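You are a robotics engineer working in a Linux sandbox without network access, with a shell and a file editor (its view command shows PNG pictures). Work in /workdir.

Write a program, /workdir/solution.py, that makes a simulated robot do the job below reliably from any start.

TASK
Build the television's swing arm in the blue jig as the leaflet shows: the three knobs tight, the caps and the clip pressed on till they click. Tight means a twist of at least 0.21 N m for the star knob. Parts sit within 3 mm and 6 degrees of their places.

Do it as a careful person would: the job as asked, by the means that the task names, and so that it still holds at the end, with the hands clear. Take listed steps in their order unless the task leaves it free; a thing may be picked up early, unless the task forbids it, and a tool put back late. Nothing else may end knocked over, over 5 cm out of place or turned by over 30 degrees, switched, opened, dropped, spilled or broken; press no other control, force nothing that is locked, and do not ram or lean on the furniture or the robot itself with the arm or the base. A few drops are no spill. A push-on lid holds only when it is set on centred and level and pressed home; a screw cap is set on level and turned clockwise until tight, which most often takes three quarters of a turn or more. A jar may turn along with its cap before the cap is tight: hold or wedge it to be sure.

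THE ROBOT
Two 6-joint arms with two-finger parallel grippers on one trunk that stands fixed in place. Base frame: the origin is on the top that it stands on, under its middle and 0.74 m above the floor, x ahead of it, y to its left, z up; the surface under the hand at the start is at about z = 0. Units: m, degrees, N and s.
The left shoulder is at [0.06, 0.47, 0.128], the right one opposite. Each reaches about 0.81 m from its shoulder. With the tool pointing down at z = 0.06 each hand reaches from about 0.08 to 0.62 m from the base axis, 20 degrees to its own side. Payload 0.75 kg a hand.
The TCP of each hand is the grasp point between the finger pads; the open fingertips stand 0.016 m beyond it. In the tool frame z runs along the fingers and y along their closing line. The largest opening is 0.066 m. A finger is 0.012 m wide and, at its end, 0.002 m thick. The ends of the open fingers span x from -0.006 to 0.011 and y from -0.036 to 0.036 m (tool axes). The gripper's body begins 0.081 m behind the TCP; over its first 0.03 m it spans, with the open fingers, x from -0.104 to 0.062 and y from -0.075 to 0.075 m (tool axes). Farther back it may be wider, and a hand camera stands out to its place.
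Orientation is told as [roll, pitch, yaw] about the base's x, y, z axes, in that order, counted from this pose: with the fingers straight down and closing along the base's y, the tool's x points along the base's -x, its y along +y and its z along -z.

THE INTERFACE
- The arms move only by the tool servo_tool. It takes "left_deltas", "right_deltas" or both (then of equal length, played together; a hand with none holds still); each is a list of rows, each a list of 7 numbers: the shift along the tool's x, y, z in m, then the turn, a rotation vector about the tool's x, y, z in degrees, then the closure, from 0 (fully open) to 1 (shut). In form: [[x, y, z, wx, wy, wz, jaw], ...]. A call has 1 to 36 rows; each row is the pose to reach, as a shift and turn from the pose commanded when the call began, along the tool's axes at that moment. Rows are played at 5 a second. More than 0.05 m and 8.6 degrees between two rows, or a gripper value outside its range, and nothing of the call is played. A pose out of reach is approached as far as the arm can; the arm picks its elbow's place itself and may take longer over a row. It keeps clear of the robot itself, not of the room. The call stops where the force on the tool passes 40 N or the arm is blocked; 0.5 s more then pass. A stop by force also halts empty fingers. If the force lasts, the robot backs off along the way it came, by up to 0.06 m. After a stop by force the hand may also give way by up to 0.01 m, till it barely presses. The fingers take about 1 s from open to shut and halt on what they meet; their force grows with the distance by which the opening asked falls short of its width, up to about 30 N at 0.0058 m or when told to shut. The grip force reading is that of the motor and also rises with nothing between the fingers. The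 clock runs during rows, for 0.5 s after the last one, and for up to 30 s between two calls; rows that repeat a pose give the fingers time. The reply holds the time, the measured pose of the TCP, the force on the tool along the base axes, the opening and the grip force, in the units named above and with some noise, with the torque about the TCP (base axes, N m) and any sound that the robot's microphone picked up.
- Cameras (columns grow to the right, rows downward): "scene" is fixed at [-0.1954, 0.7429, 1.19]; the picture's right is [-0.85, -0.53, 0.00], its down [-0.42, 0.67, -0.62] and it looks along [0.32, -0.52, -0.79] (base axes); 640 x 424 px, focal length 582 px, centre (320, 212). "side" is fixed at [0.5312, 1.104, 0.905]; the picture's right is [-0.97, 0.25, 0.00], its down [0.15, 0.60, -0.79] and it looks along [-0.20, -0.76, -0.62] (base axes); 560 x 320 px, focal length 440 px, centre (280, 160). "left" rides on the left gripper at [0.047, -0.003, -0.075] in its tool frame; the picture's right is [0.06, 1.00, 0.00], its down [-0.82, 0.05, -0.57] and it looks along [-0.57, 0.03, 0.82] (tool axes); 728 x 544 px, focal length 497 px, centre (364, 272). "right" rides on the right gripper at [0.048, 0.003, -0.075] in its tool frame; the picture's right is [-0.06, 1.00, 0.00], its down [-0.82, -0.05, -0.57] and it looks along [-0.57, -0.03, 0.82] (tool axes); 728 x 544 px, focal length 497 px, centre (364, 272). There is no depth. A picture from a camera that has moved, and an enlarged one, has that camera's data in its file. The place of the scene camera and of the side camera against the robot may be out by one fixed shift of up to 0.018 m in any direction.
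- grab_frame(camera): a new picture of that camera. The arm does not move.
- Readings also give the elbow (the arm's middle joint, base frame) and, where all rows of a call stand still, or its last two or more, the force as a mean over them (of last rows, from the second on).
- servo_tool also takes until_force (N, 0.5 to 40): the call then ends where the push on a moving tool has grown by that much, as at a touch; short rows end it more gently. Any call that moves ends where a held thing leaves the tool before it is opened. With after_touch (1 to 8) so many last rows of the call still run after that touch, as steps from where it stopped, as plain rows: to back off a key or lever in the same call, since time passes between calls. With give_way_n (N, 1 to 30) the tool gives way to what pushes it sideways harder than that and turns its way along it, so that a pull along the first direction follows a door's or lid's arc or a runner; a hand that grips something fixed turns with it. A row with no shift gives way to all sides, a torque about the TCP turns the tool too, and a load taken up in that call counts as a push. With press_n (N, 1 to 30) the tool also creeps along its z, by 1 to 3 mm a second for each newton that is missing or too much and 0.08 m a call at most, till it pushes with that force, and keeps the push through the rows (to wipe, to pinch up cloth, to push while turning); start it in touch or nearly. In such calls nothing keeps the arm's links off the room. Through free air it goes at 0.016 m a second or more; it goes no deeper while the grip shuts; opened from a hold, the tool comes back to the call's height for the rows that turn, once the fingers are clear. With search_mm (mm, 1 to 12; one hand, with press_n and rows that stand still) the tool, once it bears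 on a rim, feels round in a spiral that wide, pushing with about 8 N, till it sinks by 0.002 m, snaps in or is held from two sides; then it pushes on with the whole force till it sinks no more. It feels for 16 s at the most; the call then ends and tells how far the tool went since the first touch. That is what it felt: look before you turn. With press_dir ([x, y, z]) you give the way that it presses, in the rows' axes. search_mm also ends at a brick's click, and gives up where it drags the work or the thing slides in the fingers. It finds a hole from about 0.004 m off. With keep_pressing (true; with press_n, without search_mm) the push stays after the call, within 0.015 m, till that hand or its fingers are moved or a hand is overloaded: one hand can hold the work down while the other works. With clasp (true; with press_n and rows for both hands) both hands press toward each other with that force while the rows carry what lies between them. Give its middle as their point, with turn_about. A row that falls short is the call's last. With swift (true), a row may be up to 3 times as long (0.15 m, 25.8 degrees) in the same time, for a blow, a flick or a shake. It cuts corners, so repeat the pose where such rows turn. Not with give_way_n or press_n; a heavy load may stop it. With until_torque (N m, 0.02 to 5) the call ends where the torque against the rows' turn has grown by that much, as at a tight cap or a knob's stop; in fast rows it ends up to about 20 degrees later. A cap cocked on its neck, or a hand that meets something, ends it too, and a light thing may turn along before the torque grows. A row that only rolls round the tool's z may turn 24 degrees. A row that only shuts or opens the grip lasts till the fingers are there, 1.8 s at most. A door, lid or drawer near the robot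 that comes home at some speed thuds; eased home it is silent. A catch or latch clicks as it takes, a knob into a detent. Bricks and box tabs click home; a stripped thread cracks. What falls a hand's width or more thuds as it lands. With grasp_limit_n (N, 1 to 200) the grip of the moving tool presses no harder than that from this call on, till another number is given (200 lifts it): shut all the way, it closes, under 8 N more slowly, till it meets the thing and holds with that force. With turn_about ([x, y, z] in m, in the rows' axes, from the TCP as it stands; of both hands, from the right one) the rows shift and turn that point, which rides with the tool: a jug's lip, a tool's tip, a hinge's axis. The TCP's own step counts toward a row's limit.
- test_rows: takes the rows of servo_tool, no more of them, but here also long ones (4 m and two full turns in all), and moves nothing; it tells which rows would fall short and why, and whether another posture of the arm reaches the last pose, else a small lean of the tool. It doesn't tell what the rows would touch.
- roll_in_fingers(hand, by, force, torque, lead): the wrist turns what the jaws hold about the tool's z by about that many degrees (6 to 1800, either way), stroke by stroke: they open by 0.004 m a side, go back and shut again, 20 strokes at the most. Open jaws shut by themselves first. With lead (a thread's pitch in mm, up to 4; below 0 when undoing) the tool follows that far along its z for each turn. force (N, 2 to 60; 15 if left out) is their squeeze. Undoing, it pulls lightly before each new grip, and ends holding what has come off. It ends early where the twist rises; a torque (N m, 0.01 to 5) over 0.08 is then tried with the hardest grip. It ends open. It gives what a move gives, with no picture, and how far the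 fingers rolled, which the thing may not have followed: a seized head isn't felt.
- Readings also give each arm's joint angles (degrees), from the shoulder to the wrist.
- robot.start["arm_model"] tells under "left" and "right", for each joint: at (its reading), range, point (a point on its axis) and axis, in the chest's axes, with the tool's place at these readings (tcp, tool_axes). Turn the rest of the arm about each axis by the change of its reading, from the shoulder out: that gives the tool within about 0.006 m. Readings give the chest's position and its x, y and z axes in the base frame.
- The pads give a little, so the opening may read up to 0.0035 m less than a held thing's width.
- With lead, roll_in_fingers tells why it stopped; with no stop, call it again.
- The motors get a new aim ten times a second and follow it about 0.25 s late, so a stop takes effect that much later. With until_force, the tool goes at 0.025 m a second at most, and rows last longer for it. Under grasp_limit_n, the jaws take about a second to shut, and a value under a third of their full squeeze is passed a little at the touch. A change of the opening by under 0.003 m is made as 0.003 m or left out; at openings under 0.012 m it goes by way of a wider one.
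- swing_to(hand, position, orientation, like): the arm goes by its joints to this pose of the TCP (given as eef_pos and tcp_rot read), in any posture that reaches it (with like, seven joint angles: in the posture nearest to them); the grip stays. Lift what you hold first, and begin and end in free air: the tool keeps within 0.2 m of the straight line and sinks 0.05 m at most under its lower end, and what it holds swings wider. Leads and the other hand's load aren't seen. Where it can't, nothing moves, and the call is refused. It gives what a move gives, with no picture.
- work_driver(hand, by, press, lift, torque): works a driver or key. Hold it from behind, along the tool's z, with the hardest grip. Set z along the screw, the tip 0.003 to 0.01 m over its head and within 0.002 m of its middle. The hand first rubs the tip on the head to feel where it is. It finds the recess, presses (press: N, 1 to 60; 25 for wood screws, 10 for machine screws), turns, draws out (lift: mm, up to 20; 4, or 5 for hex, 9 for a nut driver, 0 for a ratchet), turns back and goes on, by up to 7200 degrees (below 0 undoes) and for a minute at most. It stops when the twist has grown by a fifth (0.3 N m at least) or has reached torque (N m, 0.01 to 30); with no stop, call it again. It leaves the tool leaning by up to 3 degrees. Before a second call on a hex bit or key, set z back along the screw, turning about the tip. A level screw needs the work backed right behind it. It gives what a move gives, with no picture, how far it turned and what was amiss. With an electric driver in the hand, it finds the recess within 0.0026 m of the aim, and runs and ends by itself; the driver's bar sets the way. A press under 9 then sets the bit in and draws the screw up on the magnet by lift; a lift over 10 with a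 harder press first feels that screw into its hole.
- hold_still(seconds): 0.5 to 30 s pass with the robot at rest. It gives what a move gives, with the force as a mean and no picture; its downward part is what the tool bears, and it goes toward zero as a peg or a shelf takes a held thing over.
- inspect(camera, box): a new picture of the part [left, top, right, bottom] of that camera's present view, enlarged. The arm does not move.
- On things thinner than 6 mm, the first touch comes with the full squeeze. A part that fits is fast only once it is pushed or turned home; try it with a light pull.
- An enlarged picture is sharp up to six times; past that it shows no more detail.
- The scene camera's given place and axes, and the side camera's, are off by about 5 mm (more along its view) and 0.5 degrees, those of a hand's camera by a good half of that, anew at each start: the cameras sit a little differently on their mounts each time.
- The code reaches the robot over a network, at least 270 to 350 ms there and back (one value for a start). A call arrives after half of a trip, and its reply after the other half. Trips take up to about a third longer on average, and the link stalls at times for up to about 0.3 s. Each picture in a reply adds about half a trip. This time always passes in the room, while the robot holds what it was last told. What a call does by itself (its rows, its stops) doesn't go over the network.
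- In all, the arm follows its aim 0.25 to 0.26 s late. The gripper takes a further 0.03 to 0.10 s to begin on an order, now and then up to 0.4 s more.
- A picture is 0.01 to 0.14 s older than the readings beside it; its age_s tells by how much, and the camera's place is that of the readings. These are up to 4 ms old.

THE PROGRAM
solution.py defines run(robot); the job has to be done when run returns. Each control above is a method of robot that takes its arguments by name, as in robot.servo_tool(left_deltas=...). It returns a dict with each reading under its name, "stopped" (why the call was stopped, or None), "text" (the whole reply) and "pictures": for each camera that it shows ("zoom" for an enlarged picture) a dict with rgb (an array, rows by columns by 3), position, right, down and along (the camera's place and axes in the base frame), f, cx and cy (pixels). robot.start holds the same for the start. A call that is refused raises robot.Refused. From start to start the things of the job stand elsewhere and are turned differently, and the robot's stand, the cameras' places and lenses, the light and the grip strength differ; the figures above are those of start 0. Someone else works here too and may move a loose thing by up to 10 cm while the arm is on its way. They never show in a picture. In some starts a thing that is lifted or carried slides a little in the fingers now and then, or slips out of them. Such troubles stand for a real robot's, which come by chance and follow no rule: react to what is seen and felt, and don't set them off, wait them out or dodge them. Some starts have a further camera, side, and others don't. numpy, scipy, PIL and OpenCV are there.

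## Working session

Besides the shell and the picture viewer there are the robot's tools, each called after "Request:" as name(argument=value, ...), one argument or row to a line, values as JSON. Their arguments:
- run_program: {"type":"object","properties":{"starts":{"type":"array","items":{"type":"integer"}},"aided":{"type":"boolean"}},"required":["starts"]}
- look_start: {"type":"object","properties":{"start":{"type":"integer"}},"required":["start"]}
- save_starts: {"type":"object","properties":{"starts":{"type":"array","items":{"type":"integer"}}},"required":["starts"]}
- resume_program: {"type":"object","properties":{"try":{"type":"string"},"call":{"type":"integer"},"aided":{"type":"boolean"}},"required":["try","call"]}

Start 0 reads:
clock: 0.0
left_eef_pos: [0.2887, 0.0337, 0.2594]
left_tcp_rot: [0.6, 0.3, 0.0]
left_ft_force: [-0.5, 1.0, -0.8]
left_moment: [-0.01, -0.02, -0.01]
left_width: 0.066
left_grasp_force: 0.1
left_joint angles: [62.3, 34.6, 0.0, 32.3, 0.1, 113.9, 62.2]
left_elbow: [0.162, 0.2759, 0.3409]
right_eef_pos: [0.4051, -0.4167, 0.261]
right_tcp_rot: [-0.2, 0.6, 0.1]
right_ft_force: [-0.2, -0.3, -0.5]
right_moment: [0.01, 0.0, 0.01]
right_width: 0.066
right_grasp_force: 0.0
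right_joint angles: [8.8, -1.3, 0.0, 85.3, -0.1, 96.7, 8.7]
right_elbow: [0.112, -0.4621, 0.4289]
chest position: [-0.0001, -0.0001, 0.128]
chest axes: [[1.0, 0.0, 0.0], [0.0, 1.0, 0.0], [0.0, 0.0, 1.0]]
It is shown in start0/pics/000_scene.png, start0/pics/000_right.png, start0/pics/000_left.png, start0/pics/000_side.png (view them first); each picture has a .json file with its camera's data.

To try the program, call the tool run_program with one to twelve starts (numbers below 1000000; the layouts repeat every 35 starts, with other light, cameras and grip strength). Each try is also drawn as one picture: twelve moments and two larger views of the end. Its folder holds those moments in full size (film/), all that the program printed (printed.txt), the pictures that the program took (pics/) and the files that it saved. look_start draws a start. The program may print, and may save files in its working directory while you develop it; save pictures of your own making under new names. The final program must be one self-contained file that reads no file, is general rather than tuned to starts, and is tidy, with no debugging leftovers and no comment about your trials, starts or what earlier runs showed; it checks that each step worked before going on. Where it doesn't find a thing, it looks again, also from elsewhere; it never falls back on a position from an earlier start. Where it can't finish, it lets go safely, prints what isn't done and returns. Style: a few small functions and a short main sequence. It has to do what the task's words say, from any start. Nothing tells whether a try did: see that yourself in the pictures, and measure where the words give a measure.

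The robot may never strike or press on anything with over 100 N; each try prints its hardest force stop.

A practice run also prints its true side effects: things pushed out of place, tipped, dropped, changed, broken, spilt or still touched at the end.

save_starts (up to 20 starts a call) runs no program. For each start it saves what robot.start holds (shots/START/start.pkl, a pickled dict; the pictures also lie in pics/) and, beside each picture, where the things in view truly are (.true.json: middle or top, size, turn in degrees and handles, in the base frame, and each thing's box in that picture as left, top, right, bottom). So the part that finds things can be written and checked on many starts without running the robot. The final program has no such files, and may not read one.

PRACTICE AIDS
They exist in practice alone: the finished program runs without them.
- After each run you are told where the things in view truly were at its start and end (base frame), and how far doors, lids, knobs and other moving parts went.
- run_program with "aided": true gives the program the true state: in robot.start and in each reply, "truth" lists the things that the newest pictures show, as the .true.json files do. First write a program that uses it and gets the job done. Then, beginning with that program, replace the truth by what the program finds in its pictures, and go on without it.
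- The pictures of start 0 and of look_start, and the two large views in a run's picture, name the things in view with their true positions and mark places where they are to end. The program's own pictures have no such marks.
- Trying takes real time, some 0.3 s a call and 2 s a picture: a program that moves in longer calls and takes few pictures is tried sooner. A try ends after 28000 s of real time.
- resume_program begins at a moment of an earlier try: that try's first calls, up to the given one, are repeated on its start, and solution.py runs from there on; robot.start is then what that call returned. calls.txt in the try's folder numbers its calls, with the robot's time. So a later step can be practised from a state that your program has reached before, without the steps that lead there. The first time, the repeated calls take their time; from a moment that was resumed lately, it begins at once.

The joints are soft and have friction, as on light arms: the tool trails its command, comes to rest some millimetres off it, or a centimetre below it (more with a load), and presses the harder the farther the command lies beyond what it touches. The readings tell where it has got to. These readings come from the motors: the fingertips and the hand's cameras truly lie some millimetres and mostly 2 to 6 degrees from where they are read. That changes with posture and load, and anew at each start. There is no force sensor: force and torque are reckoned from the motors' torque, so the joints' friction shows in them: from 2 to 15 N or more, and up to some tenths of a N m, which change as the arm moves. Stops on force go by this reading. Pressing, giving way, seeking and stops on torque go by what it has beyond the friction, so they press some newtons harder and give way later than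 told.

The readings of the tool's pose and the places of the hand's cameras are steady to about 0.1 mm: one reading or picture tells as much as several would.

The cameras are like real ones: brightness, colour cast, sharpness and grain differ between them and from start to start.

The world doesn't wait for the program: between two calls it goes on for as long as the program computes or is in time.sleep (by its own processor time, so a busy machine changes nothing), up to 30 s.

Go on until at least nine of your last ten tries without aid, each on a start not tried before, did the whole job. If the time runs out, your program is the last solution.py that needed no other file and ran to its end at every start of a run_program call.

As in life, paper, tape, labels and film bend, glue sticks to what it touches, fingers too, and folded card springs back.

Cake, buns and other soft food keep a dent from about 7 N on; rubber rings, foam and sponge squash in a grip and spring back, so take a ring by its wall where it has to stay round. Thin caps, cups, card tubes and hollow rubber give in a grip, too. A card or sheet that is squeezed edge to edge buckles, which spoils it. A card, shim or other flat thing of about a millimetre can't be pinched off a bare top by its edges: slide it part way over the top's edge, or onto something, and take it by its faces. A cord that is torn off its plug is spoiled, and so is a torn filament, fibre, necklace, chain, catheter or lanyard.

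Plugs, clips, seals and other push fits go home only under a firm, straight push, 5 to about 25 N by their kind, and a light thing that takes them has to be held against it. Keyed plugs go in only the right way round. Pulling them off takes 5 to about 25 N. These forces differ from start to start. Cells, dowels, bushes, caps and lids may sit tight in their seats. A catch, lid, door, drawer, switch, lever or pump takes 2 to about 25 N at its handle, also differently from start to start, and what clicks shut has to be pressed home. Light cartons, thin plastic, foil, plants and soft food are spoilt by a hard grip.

```bash
cd /workdir && ls -laR . | head -50 && cat start0/pics/*.json
```

```text
.:
total 16
drwxr-xr-x  4 agent agent 4096 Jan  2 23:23 .
drwxr-xr-x 22 root  root  4096 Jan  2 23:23 ..
drwxr-xr-x  2 agent agent 4096 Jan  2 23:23 pics
drwxr-xr-x  3 agent agent 4096 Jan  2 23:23 start0

./pics:
total 8
drwxr-xr-x 2 agent agent 4096 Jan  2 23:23 .
drwxr-xr-x 4 agent agent 4096 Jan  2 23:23 ..

./start0:
total 12
drwxr-xr-x 3 agent agent 4096 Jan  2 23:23 .
drwxr-xr-x 4 agent agent 4096 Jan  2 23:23 ..
drwxr-xr-x 2 agent agent 4096 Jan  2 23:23 pics

./start0/pics:
total 1464
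drwxr-xr-x 2 agent agent   4096 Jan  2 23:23 .
drwxr-xr-x 3 agent agent   4096 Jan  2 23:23 ..
-rw-r--r-- 1 agent agent    196 Jan  1  1970 000_left.json
-rw-r--r-- 1 agent agent 437783 Jan  1  1970 000_left.png
-rw-r--r-- 1 agent agent    200 Jan  1  1970 000_right.json
-rw-r--r-- 1 agent agent 387426 Jan  1  1970 000_right.png
-rw-r--r-- 1 agent agent    198 Jan  1  1970 000_scene.json
-rw-r--r-- 1 agent agent 386031 Jan  1  1970 000_scene.png
-rw-r--r-- 1 agent agent    195 Jan  1  1970 000_side.json
-rw-r--r-- 1 agent agent 254371 Jan  1  1970 000_side.png
{"position": [0.2421, 0.0293, 0.335], "right": [-0.0606, 0.9981, 0.0126], "down": [0.8202, 0.0426, 0.5705], "along": [0.5689, 0.0449, -0.8212], "f": 497.0, "cx": 364.0, "cy": 272.0, "age_s": 0.02}{"position": [0.3577, -0.4129, 0.3371], "right": [0.0572, 0.9984, -0.0029], "down": [0.8227, -0.0455, 0.5667], "along": [0.5656, -0.0349, -0.824], "f": 497.0, "cx": 364.0, "cy": 272.0, "age_s": 0.035}{"position": [-0.1954, 0.7429, 1.19], "right": [-0.8498, -0.5272, 0.0], "down": [-0.4152, 0.6693, -0.6161], "along": [0.3248, -0.5235, -0.7877], "f": 582.5, "cx": 320.0, "cy": 212.0, "age_s": 0.086}{"position": [0.5312, 1.104, 0.905], "right": [-0.9681, 0.2506, 0.0], "down": [0.1542, 0.5958, -0.7882], "along": [-0.1975, -0.763, -0.6155], "f": 439.6, "cx": 280.0, "cy": 160.0, "age_s": 0.126}
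```

View /workdir/start0/pics/000_scene.png

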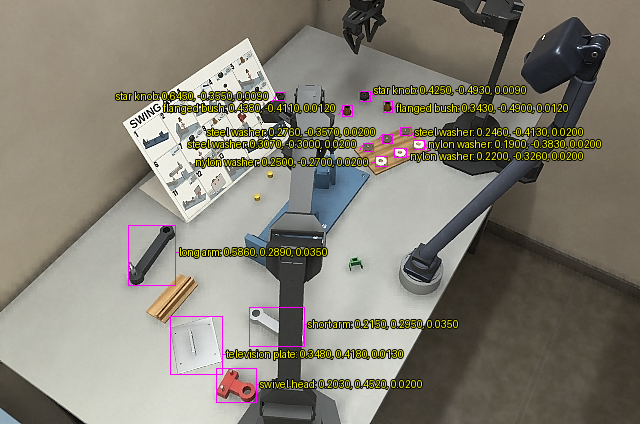

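View /workdir/start0/pics/000_right.png

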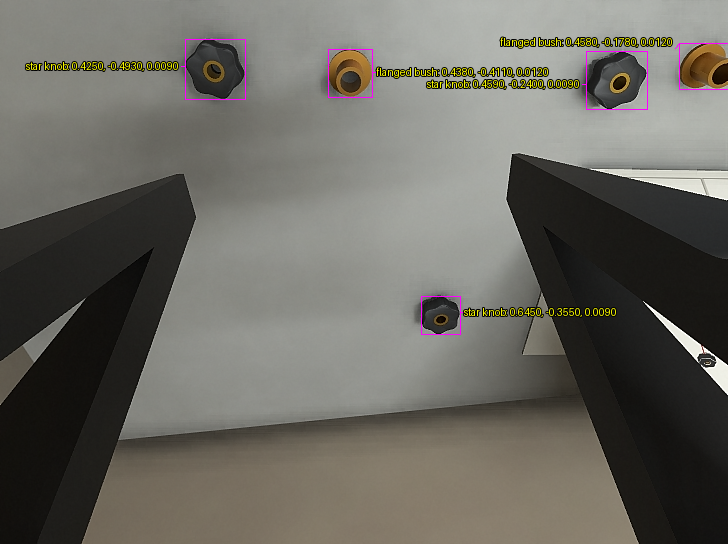

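View /workdir/start0/pics/000_left.png

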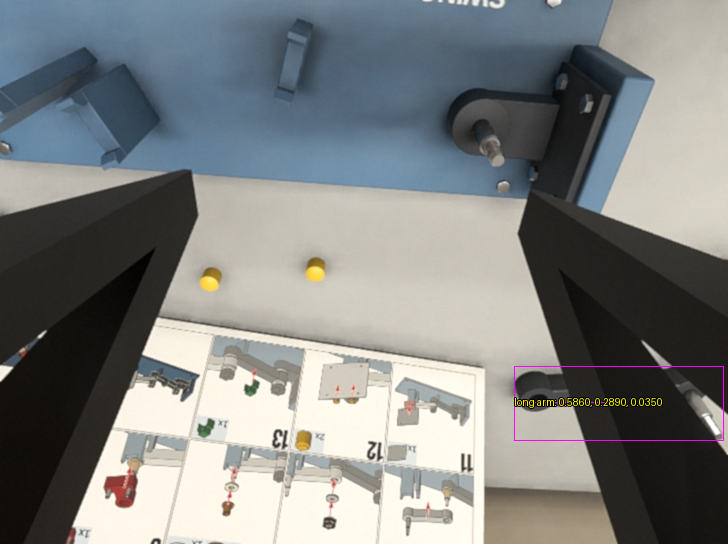

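View /workdir/start0/pics/000_side.png

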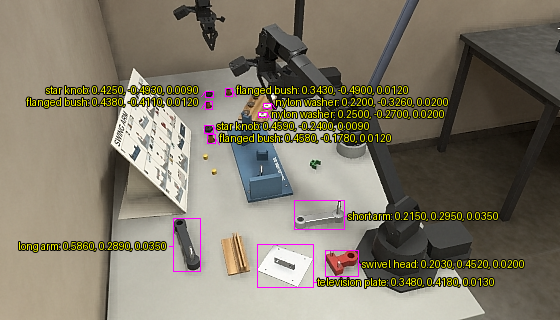

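Request:
save_starts(
  starts=[0,1,2,3,4,5,6,7,8,9,10,11],
)

```text
shots/0: start.pkl, pics/000_scene.true.json, pics/000_right.true.json, pics/000_left.true.json, pics/000_side.true.json
shots/1: start.pkl, pics/000_scene.true.json, pics/000_right.true.json, pics/000_left.true.json, pics/000_side.true.json
shots/2: start.pkl, pics/000_scene.true.json, pics/000_right.true.json, pics/000_left.true.json, pics/000_side.true.json
shots/3: start.pkl, pics/000_scene.true.json, pics/000_right.true.json, pics/000_left.true.json, pics/000_side.true.json
shots/4: start.pkl, pics/000_scene.true.json, pics/000_right.true.json, pics/000_left.true.json, pics/000_side.true.json
shots/5: start.pkl, pics/000_scene.true.json, pics/000_right.true.json, pics/000_left.true.json, pics/000_side.true.json
shots/6: start.pkl, pics/000_scene.true.json, pics/000_right.true.json, pics/000_left.true.json, pics/000_side.true.json
shots/7: start.pkl, pics/000_scene.true.json, pics/000_right.true.json, pics/000_left.true.json, pics/000_side.true.json
shots/8: start.pkl, pics/000_scene.true.json, pics/000_right.true.json, pics/000_left.true.json, pics/000_side.true.json
shots/9: start.pkl, pics/000_scene.true.json, pics/000_right.true.json, pics/000_left.true.json, pics/000_side.true.json
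shots/10: start.pkl, pics/000_scene.true.json, pics/000_right.true.json, pics/000_left.true.json, pics/000_side.true.json
shots/11: start.pkl, pics/000_scene.true.json, pics/000_right.true.json, pics/000_left.true.json, pics/000_side.true.json
```

```bash
cd /workdir && ls -R shots | head -40; nproc; free -g; python3 -c "import sys, cv2, scipy, numpy; print(sys.version, cv2.__version__, scipy.__version__, numpy.__version__)"; pip list 2>/dev/null
```

```text
shots:
0
1
10
11
2
3
4
5
6
7
8
9

shots/0:
pics
start.pkl

shots/0/pics:
000_left.json
000_left.png
000_left.true.json
000_right.json
000_right.png
000_right.true.json
000_scene.json
000_scene.png
000_scene.true.json
000_side.json
000_side.png
000_side.true.json

shots/1:
pics
start.pkl

shots/1/pics:
000_left.json
000_left.png
000_left.true.json
2
               total        used        free      shared  buff/cache   available
Mem:               3           0           3           0           0           3
Swap:              0           0           0
3.13.15 (main, Aug  5 2026, 12:25:43) [GCC 15.3.0] 4.12.0 1.16.1 2.3.5
```

```bash
cd /workdir && cat shots/0/pics/000_scene.true.json; echo; cat shots/0/pics/000_left.true.json; echo; python3 -c "
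import pickle
s=pickle.load(open('shots/0/start.pkl','rb'))
for k,v in s.items():
    if k!='pictures': print(k,':',v)
print({k:{a:(b if a!='rgb' else b.shape) for a,b in v.items()} for k,v in s['pictures'].items()})
"; ls shots/*/pics | grep -c side.png
```

```text
{"time_s": 0.0, "things": [{"name": "nylon washer", "centre": [0.25, -0.27, 0.02], "size": [0.032, 0.032, 0.004], "yaw": 62.0, "tilt": 0, "foot_top_z": [0.018, 0.022], "box": [375, 156, 387, 166]}, {"name": "flanged bush", "centre": [0.343, -0.49, 0.012], "size": [0.028, 0.028, 0.023], "yaw": 7.0, "tilt": 0, "foot_top_z": [0.0, 0.023], "box": [383, 101, 392, 112]}, {"name": "long arm", "centre": [0.586, 0.289, 0.035], "size": [0.174, 0.034, 0.07], "yaw": 99.0, "tilt": 0, "foot_top_z": [0.0, 0.071], "box": [128, 225, 175, 285]}, {"name": "steel washer", "centre": [0.307, -0.3, 0.02], "size": [0.03, 0.03, 0.004], "yaw": 62.0, "tilt": 0, "foot_top_z": [0.018, 0.022], "box": [363, 143, 373, 151]}, {"name": "nylon washer", "centre": [0.22, -0.326, 0.02], "size": [0.032, 0.032, 0.004], "yaw": 62.0, "tilt": 0, "foot_top_z": [0.018, 0.022], "box": [394, 148, 406, 157]}, {"name": "flanged bush", "centre": [0.458, -0.178, 0.012], "size": [0.028, 0.028, 0.023], "yaw": 41.0, "tilt": 0, "foot_top_z": [0.0, 0.023]}, {"name": "short arm", "centre": [0.215, 0.295, 0.035], "size": [0.144, 0.034, 0.07], "yaw": 178.0, "tilt": 0, "foot_top_z": [0.0, 0.071], "box": [249, 307, 304, 346]}, {"name": "steel washer", "centre": [0.276, -0.357, 0.02], "size": [0.03, 0.03, 0.004], "yaw": 62.0, "tilt": 0, "foot_top_z": [0.018, 0.022], "box": [382, 134, 392, 143]}, {"name": "nylon washer", "centre": [0.19, -0.383, 0.02], "size": [0.032, 0.032, 0.004], "yaw": 62.0, "tilt": 0, "foot_top_z": [0.018, 0.022], "box": [413, 140, 424, 149]}, {"name":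 "flanged bush", "centre": [0.438, -0.411, 0.012], "size": [0.028, 0.028, 0.023], "yaw": -56.0, "tilt": 0, "foot_top_z": [0.0, 0.023], "box": [342, 105, 352, 116]}, {"name": "swivel head", "centre": [0.203, 0.452, 0.02], "size": [0.075, 0.056, 0.039], "yaw": 8.0, "tilt": 0, "foot_top_z": [0.0, 0.039], "box": [216, 368, 256, 402]}, {"name": "steel washer", "centre": [0.246, -0.413, 0.02], "size": [0.03, 0.03, 0.004], "yaw": 62.0, "tilt": 0, "foot_top_z": [0.018, 0.022], "box": [400, 127, 411, 135]}, {"name": "television plate", "centre": [0.348, 0.418, 0.013], "size": [0.026, 0.114, 0.096], "yaw": -131.0, "tilt": 90, "foot_top_z": [0.0, 0.026], "box": [170, 316, 222, 374]}, {"name": "star knob", "centre": [0.645, -0.355, 0.009], "size": [0.033, 0.033, 0.017], "yaw": 171.0, "tilt": 0, "foot_top_z": [0.0, 0.017], "box": [275, 92, 285, 100]}, {"name": "star knob", "centre": [0.459, -0.24, 0.009], "size": [0.033, 0.033, 0.017], "yaw": -14.0, "tilt": 0, "foot_top_z": [0.0, 0.017]}, {"name": "star knob", "centre": [0.425, -0.493, 0.009], "size": [0.033, 0.033, 0.017], "yaw": -52.0, "tilt": 0, "foot_top_z": [0.0, 0.017], "box": [359, 91, 370, 101]}]}
{"time_s": 0.0, "things": [{"name": "nylon washer", "centre": [0.25, -0.27, 0.02], "size": [0.032, 0.032, 0.004], "yaw": 62.0, "tilt": 0, "foot_top_z": [0.018, 0.022]}, {"name": "flanged bush", "centre": [0.343, -0.49, 0.012], "size": [0.028, 0.028, 0.023], "yaw": 7.0, "tilt": 0, "foot_top_z": [0.0, 0.023]}, {"name": "long arm", "centre": [0.586, 0.289, 0.035], "size": [0.174, 0.034, 0.07], "yaw": 99.0, "tilt": 0, "foot_top_z": [0.0, 0.071], "box": [514, 366, 723, 440]}, {"name": "steel washer", "centre": [0.307, -0.3, 0.02], "size": [0.03, 0.03, 0.004], "yaw": 62.0, "tilt": 0, "foot_top_z": [0.018, 0.022]}, {"name": "nylon washer",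 "centre": [0.22, -0.326, 0.02], "size": [0.032, 0.032, 0.004], "yaw": 62.0, "tilt": 0, "foot_top_z": [0.018, 0.022]}, {"name": "flanged bush", "centre": [0.458, -0.178, 0.012], "size": [0.028, 0.028, 0.023], "yaw": 41.0, "tilt": 0, "foot_top_z": [0.0, 0.023]}, {"name": "short arm", "centre": [0.215, 0.295, 0.035], "size": [0.144, 0.034, 0.07], "yaw": 178.0, "tilt": 0, "foot_top_z": [0.0, 0.071]}, {"name": "steel washer", "centre": [0.276, -0.357, 0.02], "size": [0.03, 0.03, 0.004], "yaw": 62.0, "tilt": 0, "foot_top_z": [0.018, 0.022]}, {"name": "nylon washer", "centre": [0.19, -0.383, 0.02], "size": [0.032, 0.032, 0.004], "yaw": 62.0, "tilt": 0, "foot_top_z": [0.018, 0.022]}, {"name": "flanged bush", "centre": [0.438, -0.411, 0.012], "size": [0.028, 0.028, 0.023], "yaw": -56.0, "tilt": 0, "foot_top_z": [0.0, 0.023]}, {"name": "swivel head", "centre": [0.203, 0.452, 0.02], "size": [0.075, 0.056, 0.039], "yaw": 8.0, "tilt": 0, "foot_top_z": [0.0, 0.039]}, {"name": "steel washer", "centre": [0.246, -0.413, 0.02], "size": [0.03, 0.03, 0.004], "yaw": 62.0, "tilt": 0, "foot_top_z": [0.018, 0.022]}, {"name": "television plate", "centre": [0.348, 0.418, 0.013], "size": [0.026, 0.114, 0.096], "yaw": -131.0, "tilt": 90, "foot_top_z": [0.0, 0.026]}, {"name": "star knob", "centre": [0.645, -0.355, 0.009], "size": [0.033, 0.033, 0.017], "yaw": 171.0, "tilt": 0, "foot_top_z": [0.0, 0.017]}, {"name": "star knob", "centre": [0.459, -0.24, 0.009], "size": [0.033, 0.033, 0.017], "yaw": -14.0, "tilt": 0, "foot_top_z": [0.0, 0.017]}, {"name": "star knob", "centre": [0.425, -0.493, 0.009], "size": [0.033, 0.033, 0.017], "yaw": -52.0, "tilt": 0, "foot_top_z": [0.0, 0.017]}]}
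stopped : None
text : clock: 0.0
left_eef_pos: [0.2887, 0.0337, 0.2594]
left_tcp_rot: [0.6, 0.3, 0.0]
left_ft_force: [-0.5, 1.0, -0.8]
left_moment: [-0.01, -0.02, -0.01]
left_width: 0.066
left_grasp_force: 0.1
left_joint angles: [62.3, 34.6, 0.0, 32.3, 0.1, 113.9, 62.2]
left_elbow: [0.162, 0.2759, 0.3409]
right_eef_pos: [0.4051, -0.4167, 0.261]
right_tcp_rot: [-0.2, 0.6, 0.1]
right_ft_force: [-0.2, -0.3, -0.5]
right_moment: [0.01, 0.0, 0.01]
right_width: 0.066
right_grasp_force: 0.0
right_joint angles: [8.8, -1.3, 0.0, 85.3, -0.1, 96.7, 8.7]
right_elbow: [0.112, -0.4621, 0.4289]
chest position: [-0.0001, -0.0001, 0.128]
chest axes: [[1.0, 0.0, 0.0], [0.0, 1.0, 0.0], [0.0, 0.0, 1.0]]
clock : 0.0
left_eef_pos : [0.2887, 0.0337, 0.2594]
left_tcp_rot : [0.6, 0.3, 0.0]
left_ft_force : [-0.5, 1.0, -0.8]
left_moment : [-0.01, -0.02, -0.01]
left_width : 0.066
left_grasp_force : 0.1
left_joint angles : [62.3, 34.6, 0.0, 32.3, 0.1, 113.9, 62.2]
left_elbow : [0.162, 0.2759, 0.3409]
right_eef_pos : [0.4051, -0.4167, 0.261]
right_tcp_rot : [-0.2, 0.6, 0.1]
right_ft_force : [-0.2, -0.3, -0.5]
right_moment : [0.01, 0.0, 0.01]
right_width : 0.066
right_grasp_force : 0.0
right_joint angles : [8.8, -1.3, 0.0, 85.3, -0.1, 96.7, 8.7]
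right_elbow : [0.112, -0.4621, 0.4289]
chest position : [-0.0001, -0.0001, 0.128]
chest axes : [[1.0, 0.0, 0.0], [0.0, 1.0, 0.0], [0.0, 0.0, 1.0]]
arm_model : {'left': {'at': [62.3, 34.55, 0.0, 32.31, 0.06, 113.89, 62.24], 'range': [[-175.0, 175.0], [-104.0, 70.0], [0.0, 0.0], [2.0, 178.0], [-175.0, 175.0], [-105.0, 126.0], [-175.0, 175.0]], 'point': [[0.06, 0.47, -0.048], [0.06, 0.47, 0.0], [0.06, 0.47, 0.0], [0.1619, 0.2759, 0.2133], [0.2474, 0.1131, 0.2919], [0.2901, 0.0317, 0.3312], [0.2894, 0.0328, 0.2265]], 'axis': [[0.0, 0.0, -1.0], [0.8854, 0.4648, 0.0], [0.0, 0.0, 0.0], [0.8854, 0.4648, 0.0], [-0.4274, 0.8142, -0.393], [0.8856, 0.4645, -0.0009], [0.0069, -0.0111, 0.9999]], 'slides': [False, False, False, False, False, False, False], 'tcp': [0.2888, 0.0339, 0.1315], 'tool_axes': [[-1.0, 0.0006, 0.0061], [0.0006, 0.9999, 0.0111], [-0.0061, 0.0111, -0.9999]]}, 'right': {'at': [8.79, -1.27, 0.0, 85.26, -0.09, 96.68, 8.68], 'range': [[-175.0, 175.0], [-104.0, 70.0], [0.0, 0.0], [2.0, 178.0], [-175.0, 175.0], [-105.0, 126.0], [-175.0, 175.0]], 'point': [[0.06, -0.47, -0.048], [0.06, -0.47, 0.0], [0.06, -0.47, 0.0], [0.1122, -0.4619, 0.3013], [0.3088, -0.4315, 0.3222], [0.4071, -0.4163, 0.3327], [0.4059, -0.4167, 0.228]], 'axis': [[0.0, 0.0, 1.0], [-0.1529, 0.9882, 0.0], [0.0, 0.0, 0.0], [-0.1529, 0.9882, 0.0], [0.9828, 0.152, 0.1047], [-0.1527, 0.9883, -0.0016], [-0.0114, -0.0034, -0.9999]], 'slides': [False, False, False, False, False, False, False], 'tcp': [0.4049, -0.417, 0.133], 'tool_axes': [[-0.9999, -0.0011, 0.0106], [-0.0011, 1.0, -0.0034], [-0.0106, -0.0034, -0.9999]]}}
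{'scene': {'position': array([-0.1954,  0.7429,  1.19  ]), 'right': array([-0.8498, -0.5272,  0.    ]), 'down': array([-0.4152,  0.6693, -0.6161]), 'along': array([ 0.3248, -0.5235, -0.7877]), 'f': 582.5, 'cx': 320.0, 'cy': 212.0, 'age_s': 0.086, 'rgb': (424, 640, 3)}, 'right': {'position': array([ 0.3577, -0.4129,  0.3371]), 'right': array([ 0.0572,  0.9984, -0.0029]), 'down': array([ 0.8227, -0.0455,  0.5667]), 'along': array([ 0.5656, -0.0349, -0.824 ]), 'f': 497.0, 'cx': 364.0, 'cy': 272.0, 'age_s': 0.035, 'rgb': (544, 728, 3)}, 'left': {'position': array([0.2421, 0.0293, 0.335 ]), 'right': array([-0.0606,  0.9981,  0.0126]), 'down': array([0.8202, 0.0426, 0.5705]), 'along': array([ 0.5689,  0.0449, -0.8212]), 'f': 497.0, 'cx': 364.0, 'cy': 272.0, 'age_s': 0.02, 'rgb': (544, 728, 3)}, 'side': {'position': array([0.5312, 1.104 , 0.905 ]), 'right': array([-0.9681,  0.2506,  0.    ]), 'down': array([ 0.1542,  0.5958, -0.7882]), 'along': array([-0.1975, -0.763 , -0.6155]), 'f': 439.6, 'cx': 280.0, 'cy': 160.0, 'age_s': 0.126, 'rgb': (320, 560, 3)}}
12
```

```bash
cd /workdir && mkdir -p view && python3 -c "
import cv2, numpy as np
ims=[cv2.imread(f'shots/{i}/pics/000_scene.png') for i in range(12)]
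for k in range(3):
    a=ims[4*k:4*k+4]
    cv2.imwrite(f'view/m{k}.png',cv2.resize(np.vstack([np.hstack(a[:2]),np.hstack(a[2:])]),None,fx=1.4,fy=1.4,interpolation=cv2.INTER_CUBIC))
"
```

```text
(no output)
```

View /workdir/view/m0.png

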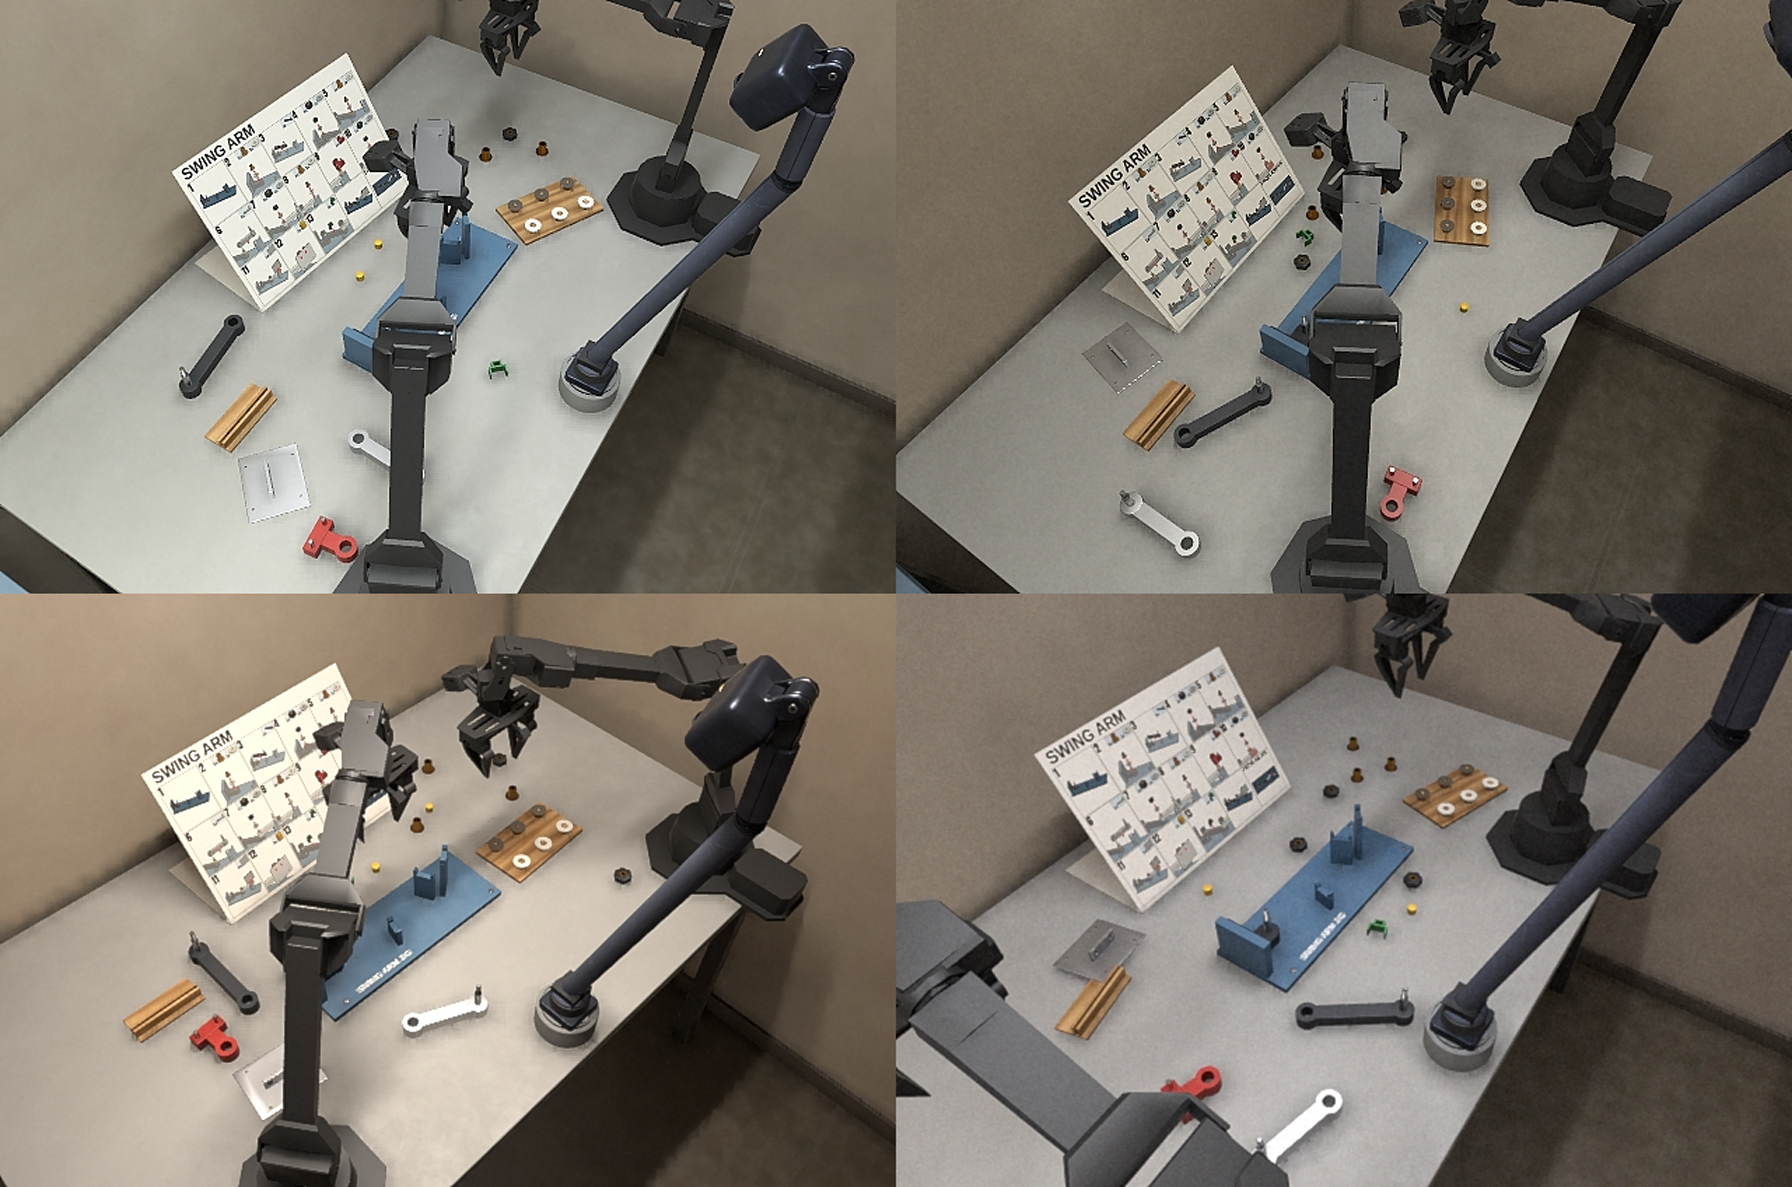

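View /workdir/view/m1.png

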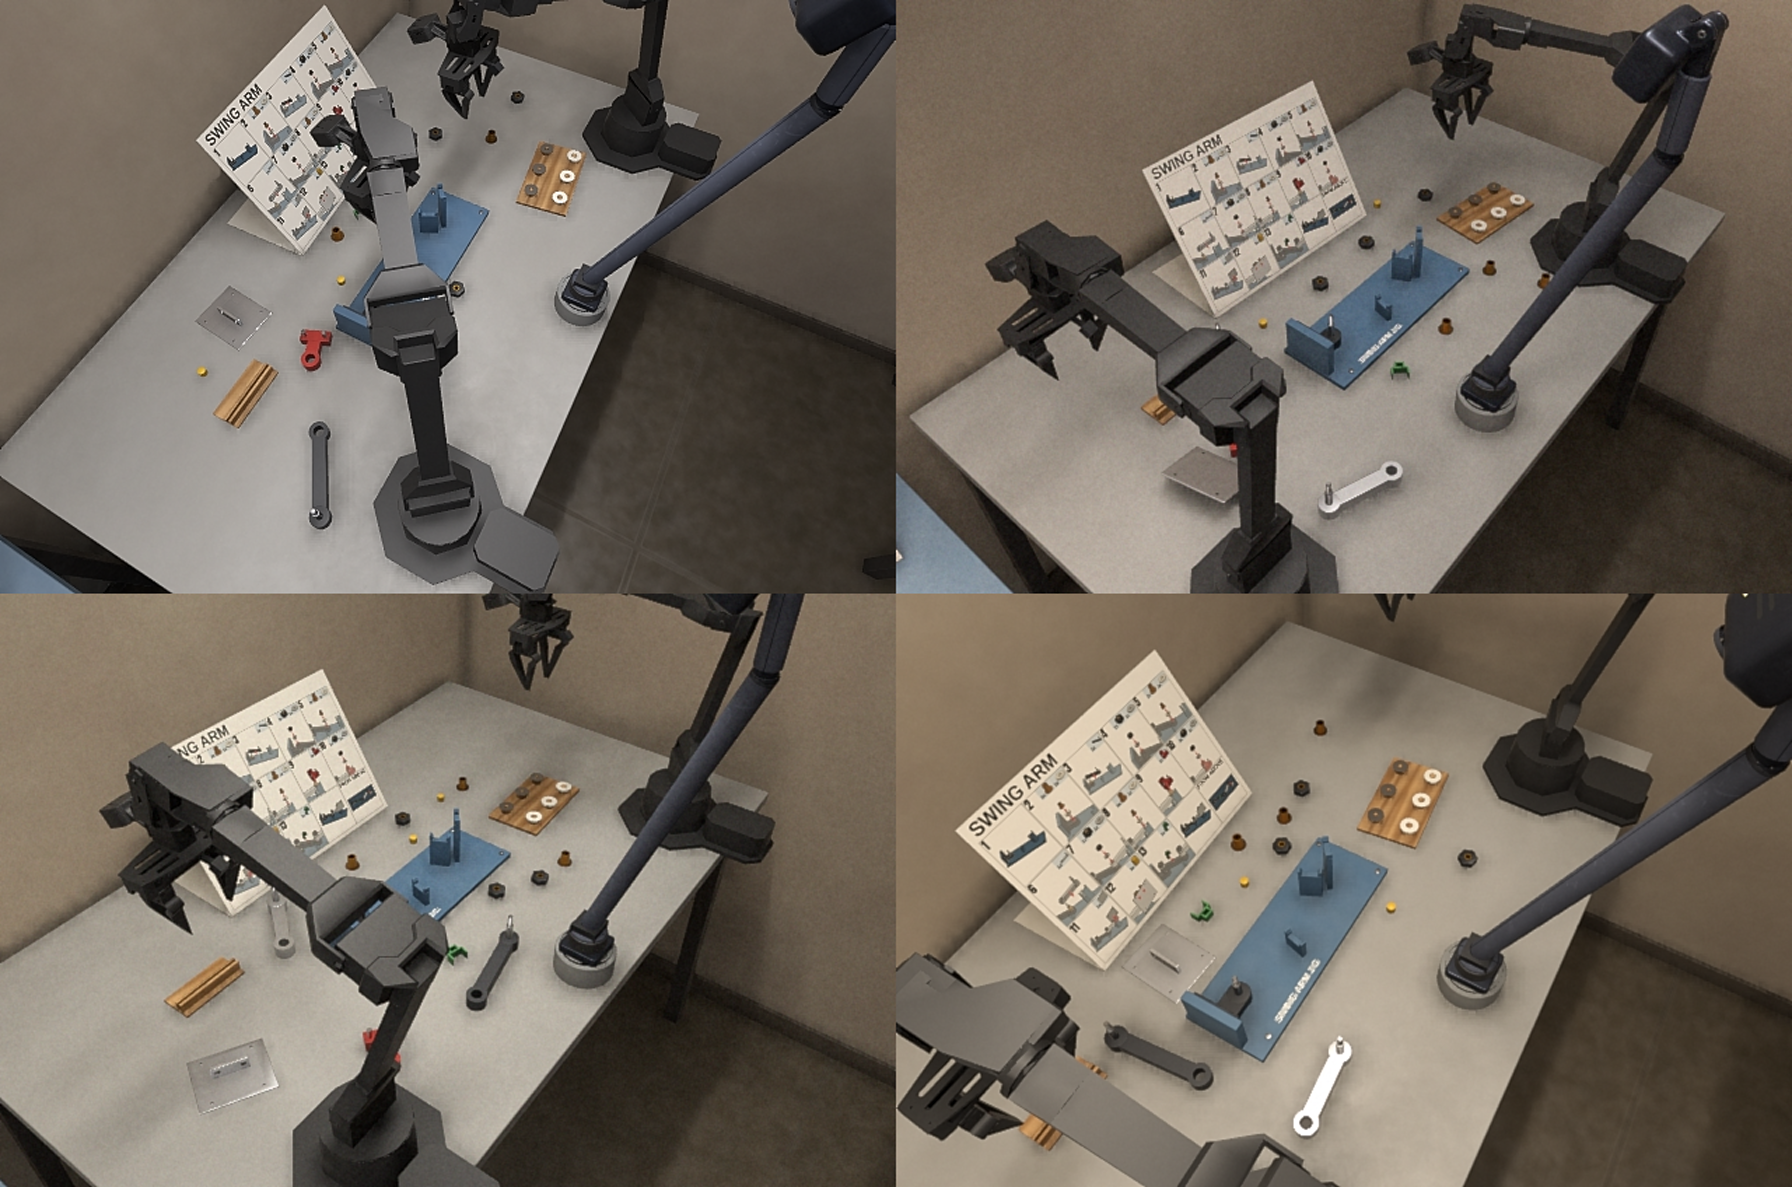

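View /workdir/view/m2.png

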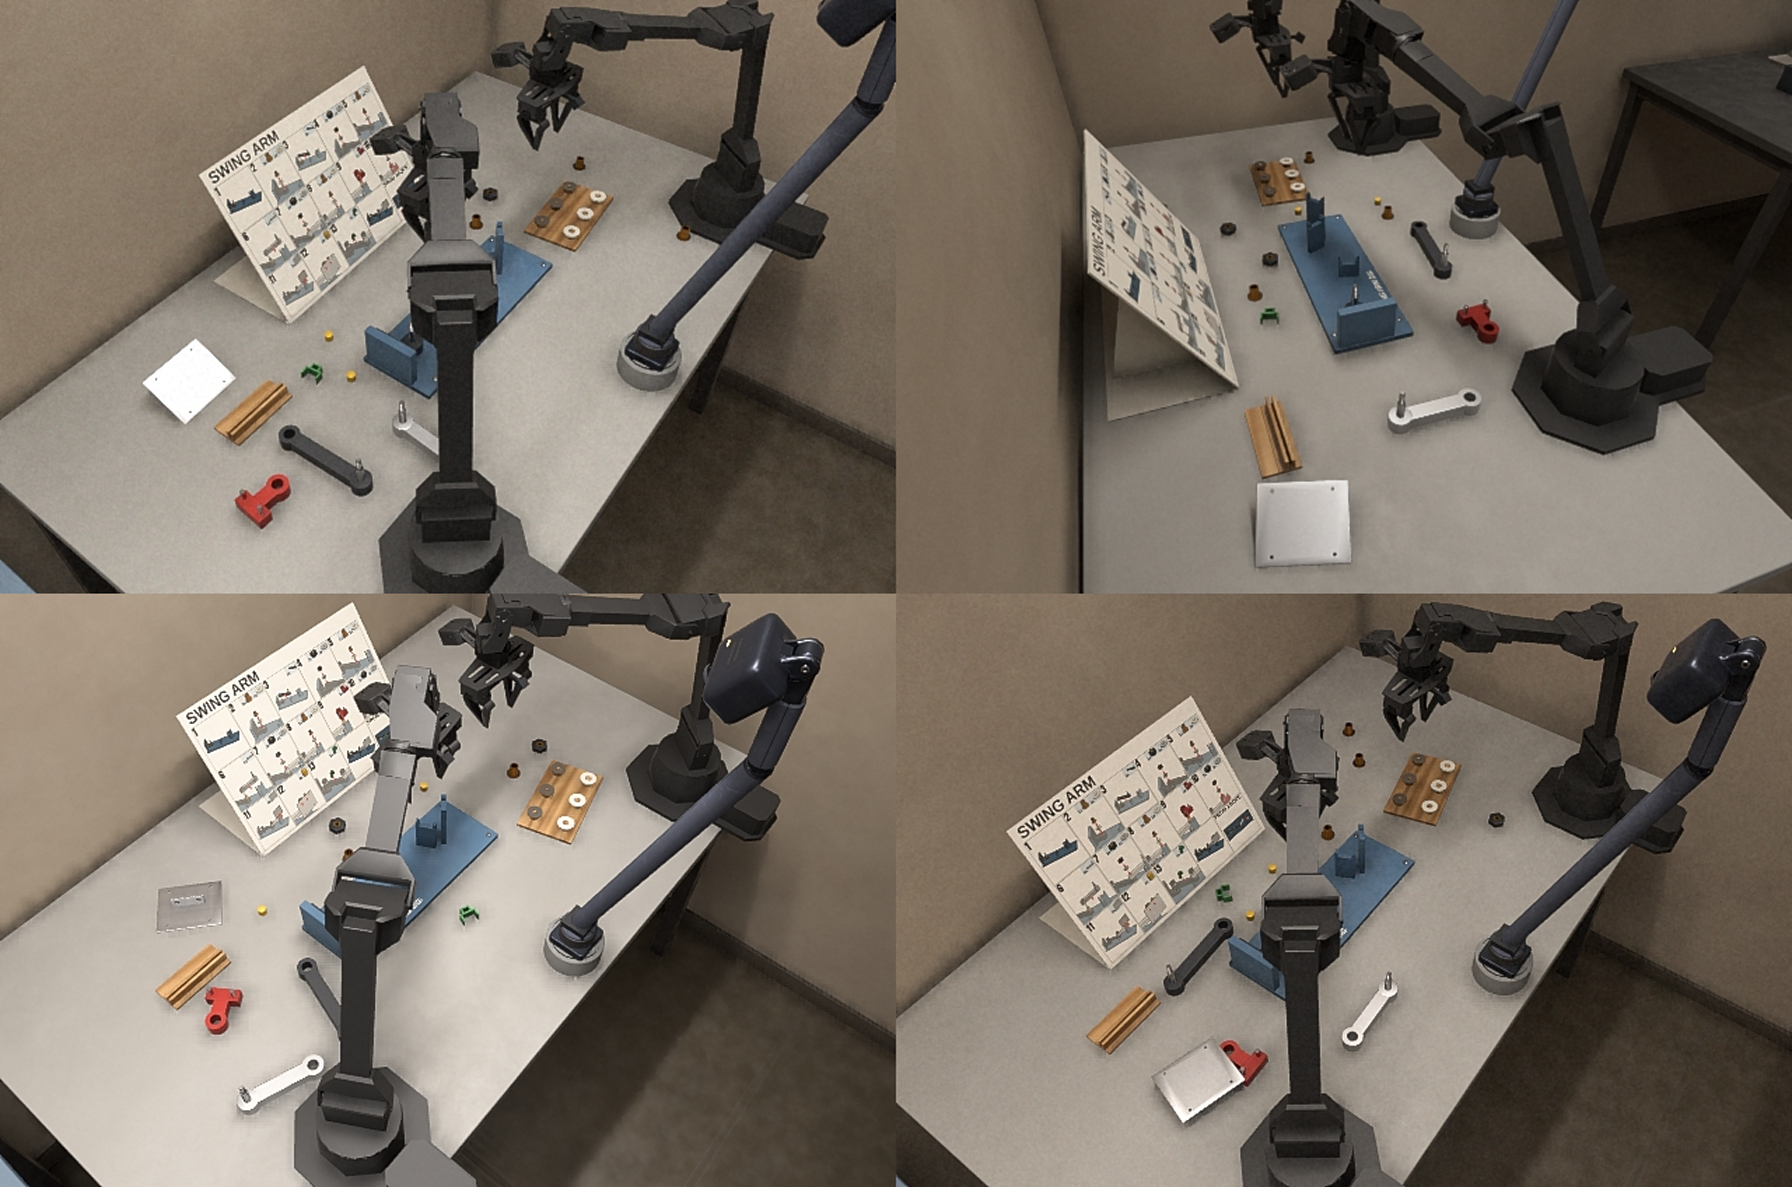

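```bash
cd /workdir && python3 -c "
import json,glob
for i in range(12):
    t=json.load(open(f'shots/{i}/pics/000_scene.true.json'))
    print(i,[k for k in t if k not in('things','time_s')], sorted(set(x['name'] for x in t['things'])) if i==0 else len(t['things']))
    for x in t['things']:
        if x['name'] in ('television plate',): print('   ',{k:v for k,v in x.items() if k!='box'})
"
```

```text
0 [] ['flanged bush', 'long arm', 'nylon washer', 'short arm', 'star knob', 'steel washer', 'swivel head', 'television plate']
    {'name': 'television plate', 'centre': [0.348, 0.418, 0.013], 'size': [0.026, 0.114, 0.096], 'yaw': -131.0, 'tilt': 90, 'foot_top_z': [0.0, 0.026]}
1 [] 16
    {'name': 'television plate', 'centre': [0.599, 0.355, 0.013], 'size': [0.026, 0.114, 0.096], 'yaw': -103.0, 'tilt': 90, 'foot_top_z': [0.0, 0.026]}
2 [] 16
    {'name': 'television plate', 'centre': [0.239, 0.391, 0.013], 'size': [0.026, 0.114, 0.096], 'yaw': -6.0, 'tilt': 90, 'foot_top_z': [0.0, 0.026]}
3 [] 16
    {'name': 'television plate', 'centre': [0.553, 0.167, 0.017], 'size': [0.026, 0.114, 0.096], 'yaw': 105.0, 'tilt': 90, 'foot_top_z': [0.0, 0.033]}
4 [] 16
    {'name': 'television plate', 'centre': [0.586, 0.342, 0.013], 'size': [0.026, 0.114, 0.096], 'yaw': -95.0, 'tilt': 90, 'foot_top_z': [0.0, 0.026]}
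5 [] 16
    {'name': 'television plate', 'centre': [0.25, 0.394, 0.011], 'size': [0.026, 0.114, 0.096], 'yaw': -77.0, 'tilt': 114, 'foot_top_z': [-0.02, 0.042]}
6 [] 16
    {'name': 'television plate', 'centre': [0.302, 0.496, 0.013], 'size': [0.026, 0.114, 0.096], 'yaw': 151.0, 'tilt': 90, 'foot_top_z': [0.0, 0.026]}
7 [] 16
    {'name': 'television plate', 'centre': [0.425, 0.207, 0.013], 'size': [0.026, 0.114, 0.096], 'yaw': -94.0, 'tilt': 90, 'foot_top_z': [0.0, 0.026]}
8 [] 16
    {'name': 'television plate', 'centre': [0.586, 0.481, 0.015], 'size': [0.026, 0.114, 0.096], 'yaw': -178.0, 'tilt': 61, 'foot_top_z': [-0.02, 0.05]}
9 [] 16
    {'name': 'television plate', 'centre': [0.524, 0.542, 0.011], 'size': [0.026, 0.114, 0.096], 'yaw': 74.0, 'tilt': 114, 'foot_top_z': [-0.02, 0.042]}
10 [] 16
    {'name': 'television plate', 'centre': [0.585, 0.365, 0.013], 'size': [0.026, 0.114, 0.096], 'yaw': 139.0, 'tilt': 90, 'foot_top_z': [0.0, 0.026]}
11 [] 16
    {'name': 'television plate', 'centre': [0.284, 0.468, 0.013], 'size': [0.026, 0.114, 0.096], 'yaw': 164.0, 'tilt': 91, 'foot_top_z': [0.0, 0.026]}
```

Request:
look_start(
  start=9,
)

```text
clock: 0.0
left_eef_pos: [0.2877, 0.0416, 0.2595]
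left_tcp_rot: [0.7, 0.3, 0.0]
left_ft_force: [0.2, -0.1, 0.0]
left_moment: [0.01, 0.02, -0.01]
left_width: 0.0659
left_grasp_force: 0.0
left_joint angles: [62.0, 31.5, 0.0, 37.8, 0.0, 111.5, 61.9]
left_elbow: [0.1571, 0.287, 0.3531]
right_eef_pos: [0.3472, -0.2343, 0.2606]
right_tcp_rot: [-0.4, 0.5, 0.0]
right_ft_force: [-0.4, 0.0, -0.6]
right_moment: [-0.06, 0.02, 0.0]
right_width: 0.0659
right_grasp_force: 0.0
right_joint angles: [39.4, 3.1, 0.0, 80.0, 0.0, 97.6, 39.3]
right_elbow: [0.1191, -0.4218, 0.424]
chest position: [-0.0001, 0.0001, 0.1281]
chest axes: [[1.0, 0.0, 0.0], [0.0, 1.0, 0.0], [0.0, 0.0, 1.0]]
pictures: runs/002_start9/pics/000_scene.png, runs/002_start9/pics/000_right.png, runs/002_start9/pics/000_left.png, runs/002_start9/pics/000_side.png
```

```bash
cd /workdir && python3 -c "
import cv2, numpy as np, json
out=[]
for i in range(12):
  row=[]
  for c in ('scene','side'):
    im=cv2.imread(f'shots/{i}/pics/000_{c}.png')
    t=json.load(open(f'shots/{i}/pics/000_{c}.true.json'))
    cam=json.load(open(f'shots/{i}/pics/000_{c}.json'))
    x=[x for x in t['things'] if x['name']=='television plate'][0]
    d=np.array(x['centre'])-cam['position']
    u=cam['cx']+cam['f']*d@cam['right']/(d@cam['along']);v=cam['cy']+cam['f']*d@cam['down']/(d@cam['along'])
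    p=cv2.getRectSubPix(im,(80,80),(u,v))
    p=cv2.resize(p,None,fx=3.2,fy=3.2,interpolation=cv2.INTER_CUBIC)
    cv2.putText(p,str(i),(5,20),0,0.7,(0,0,255),2)
    row.append(p)
  out.append(np.hstack(row))
cv2.imwrite('view/a.png',np.vstack([np.hstack(out[3*k:3*k+3]) for k in range(4)]))
"
```

```text
(no output)
```

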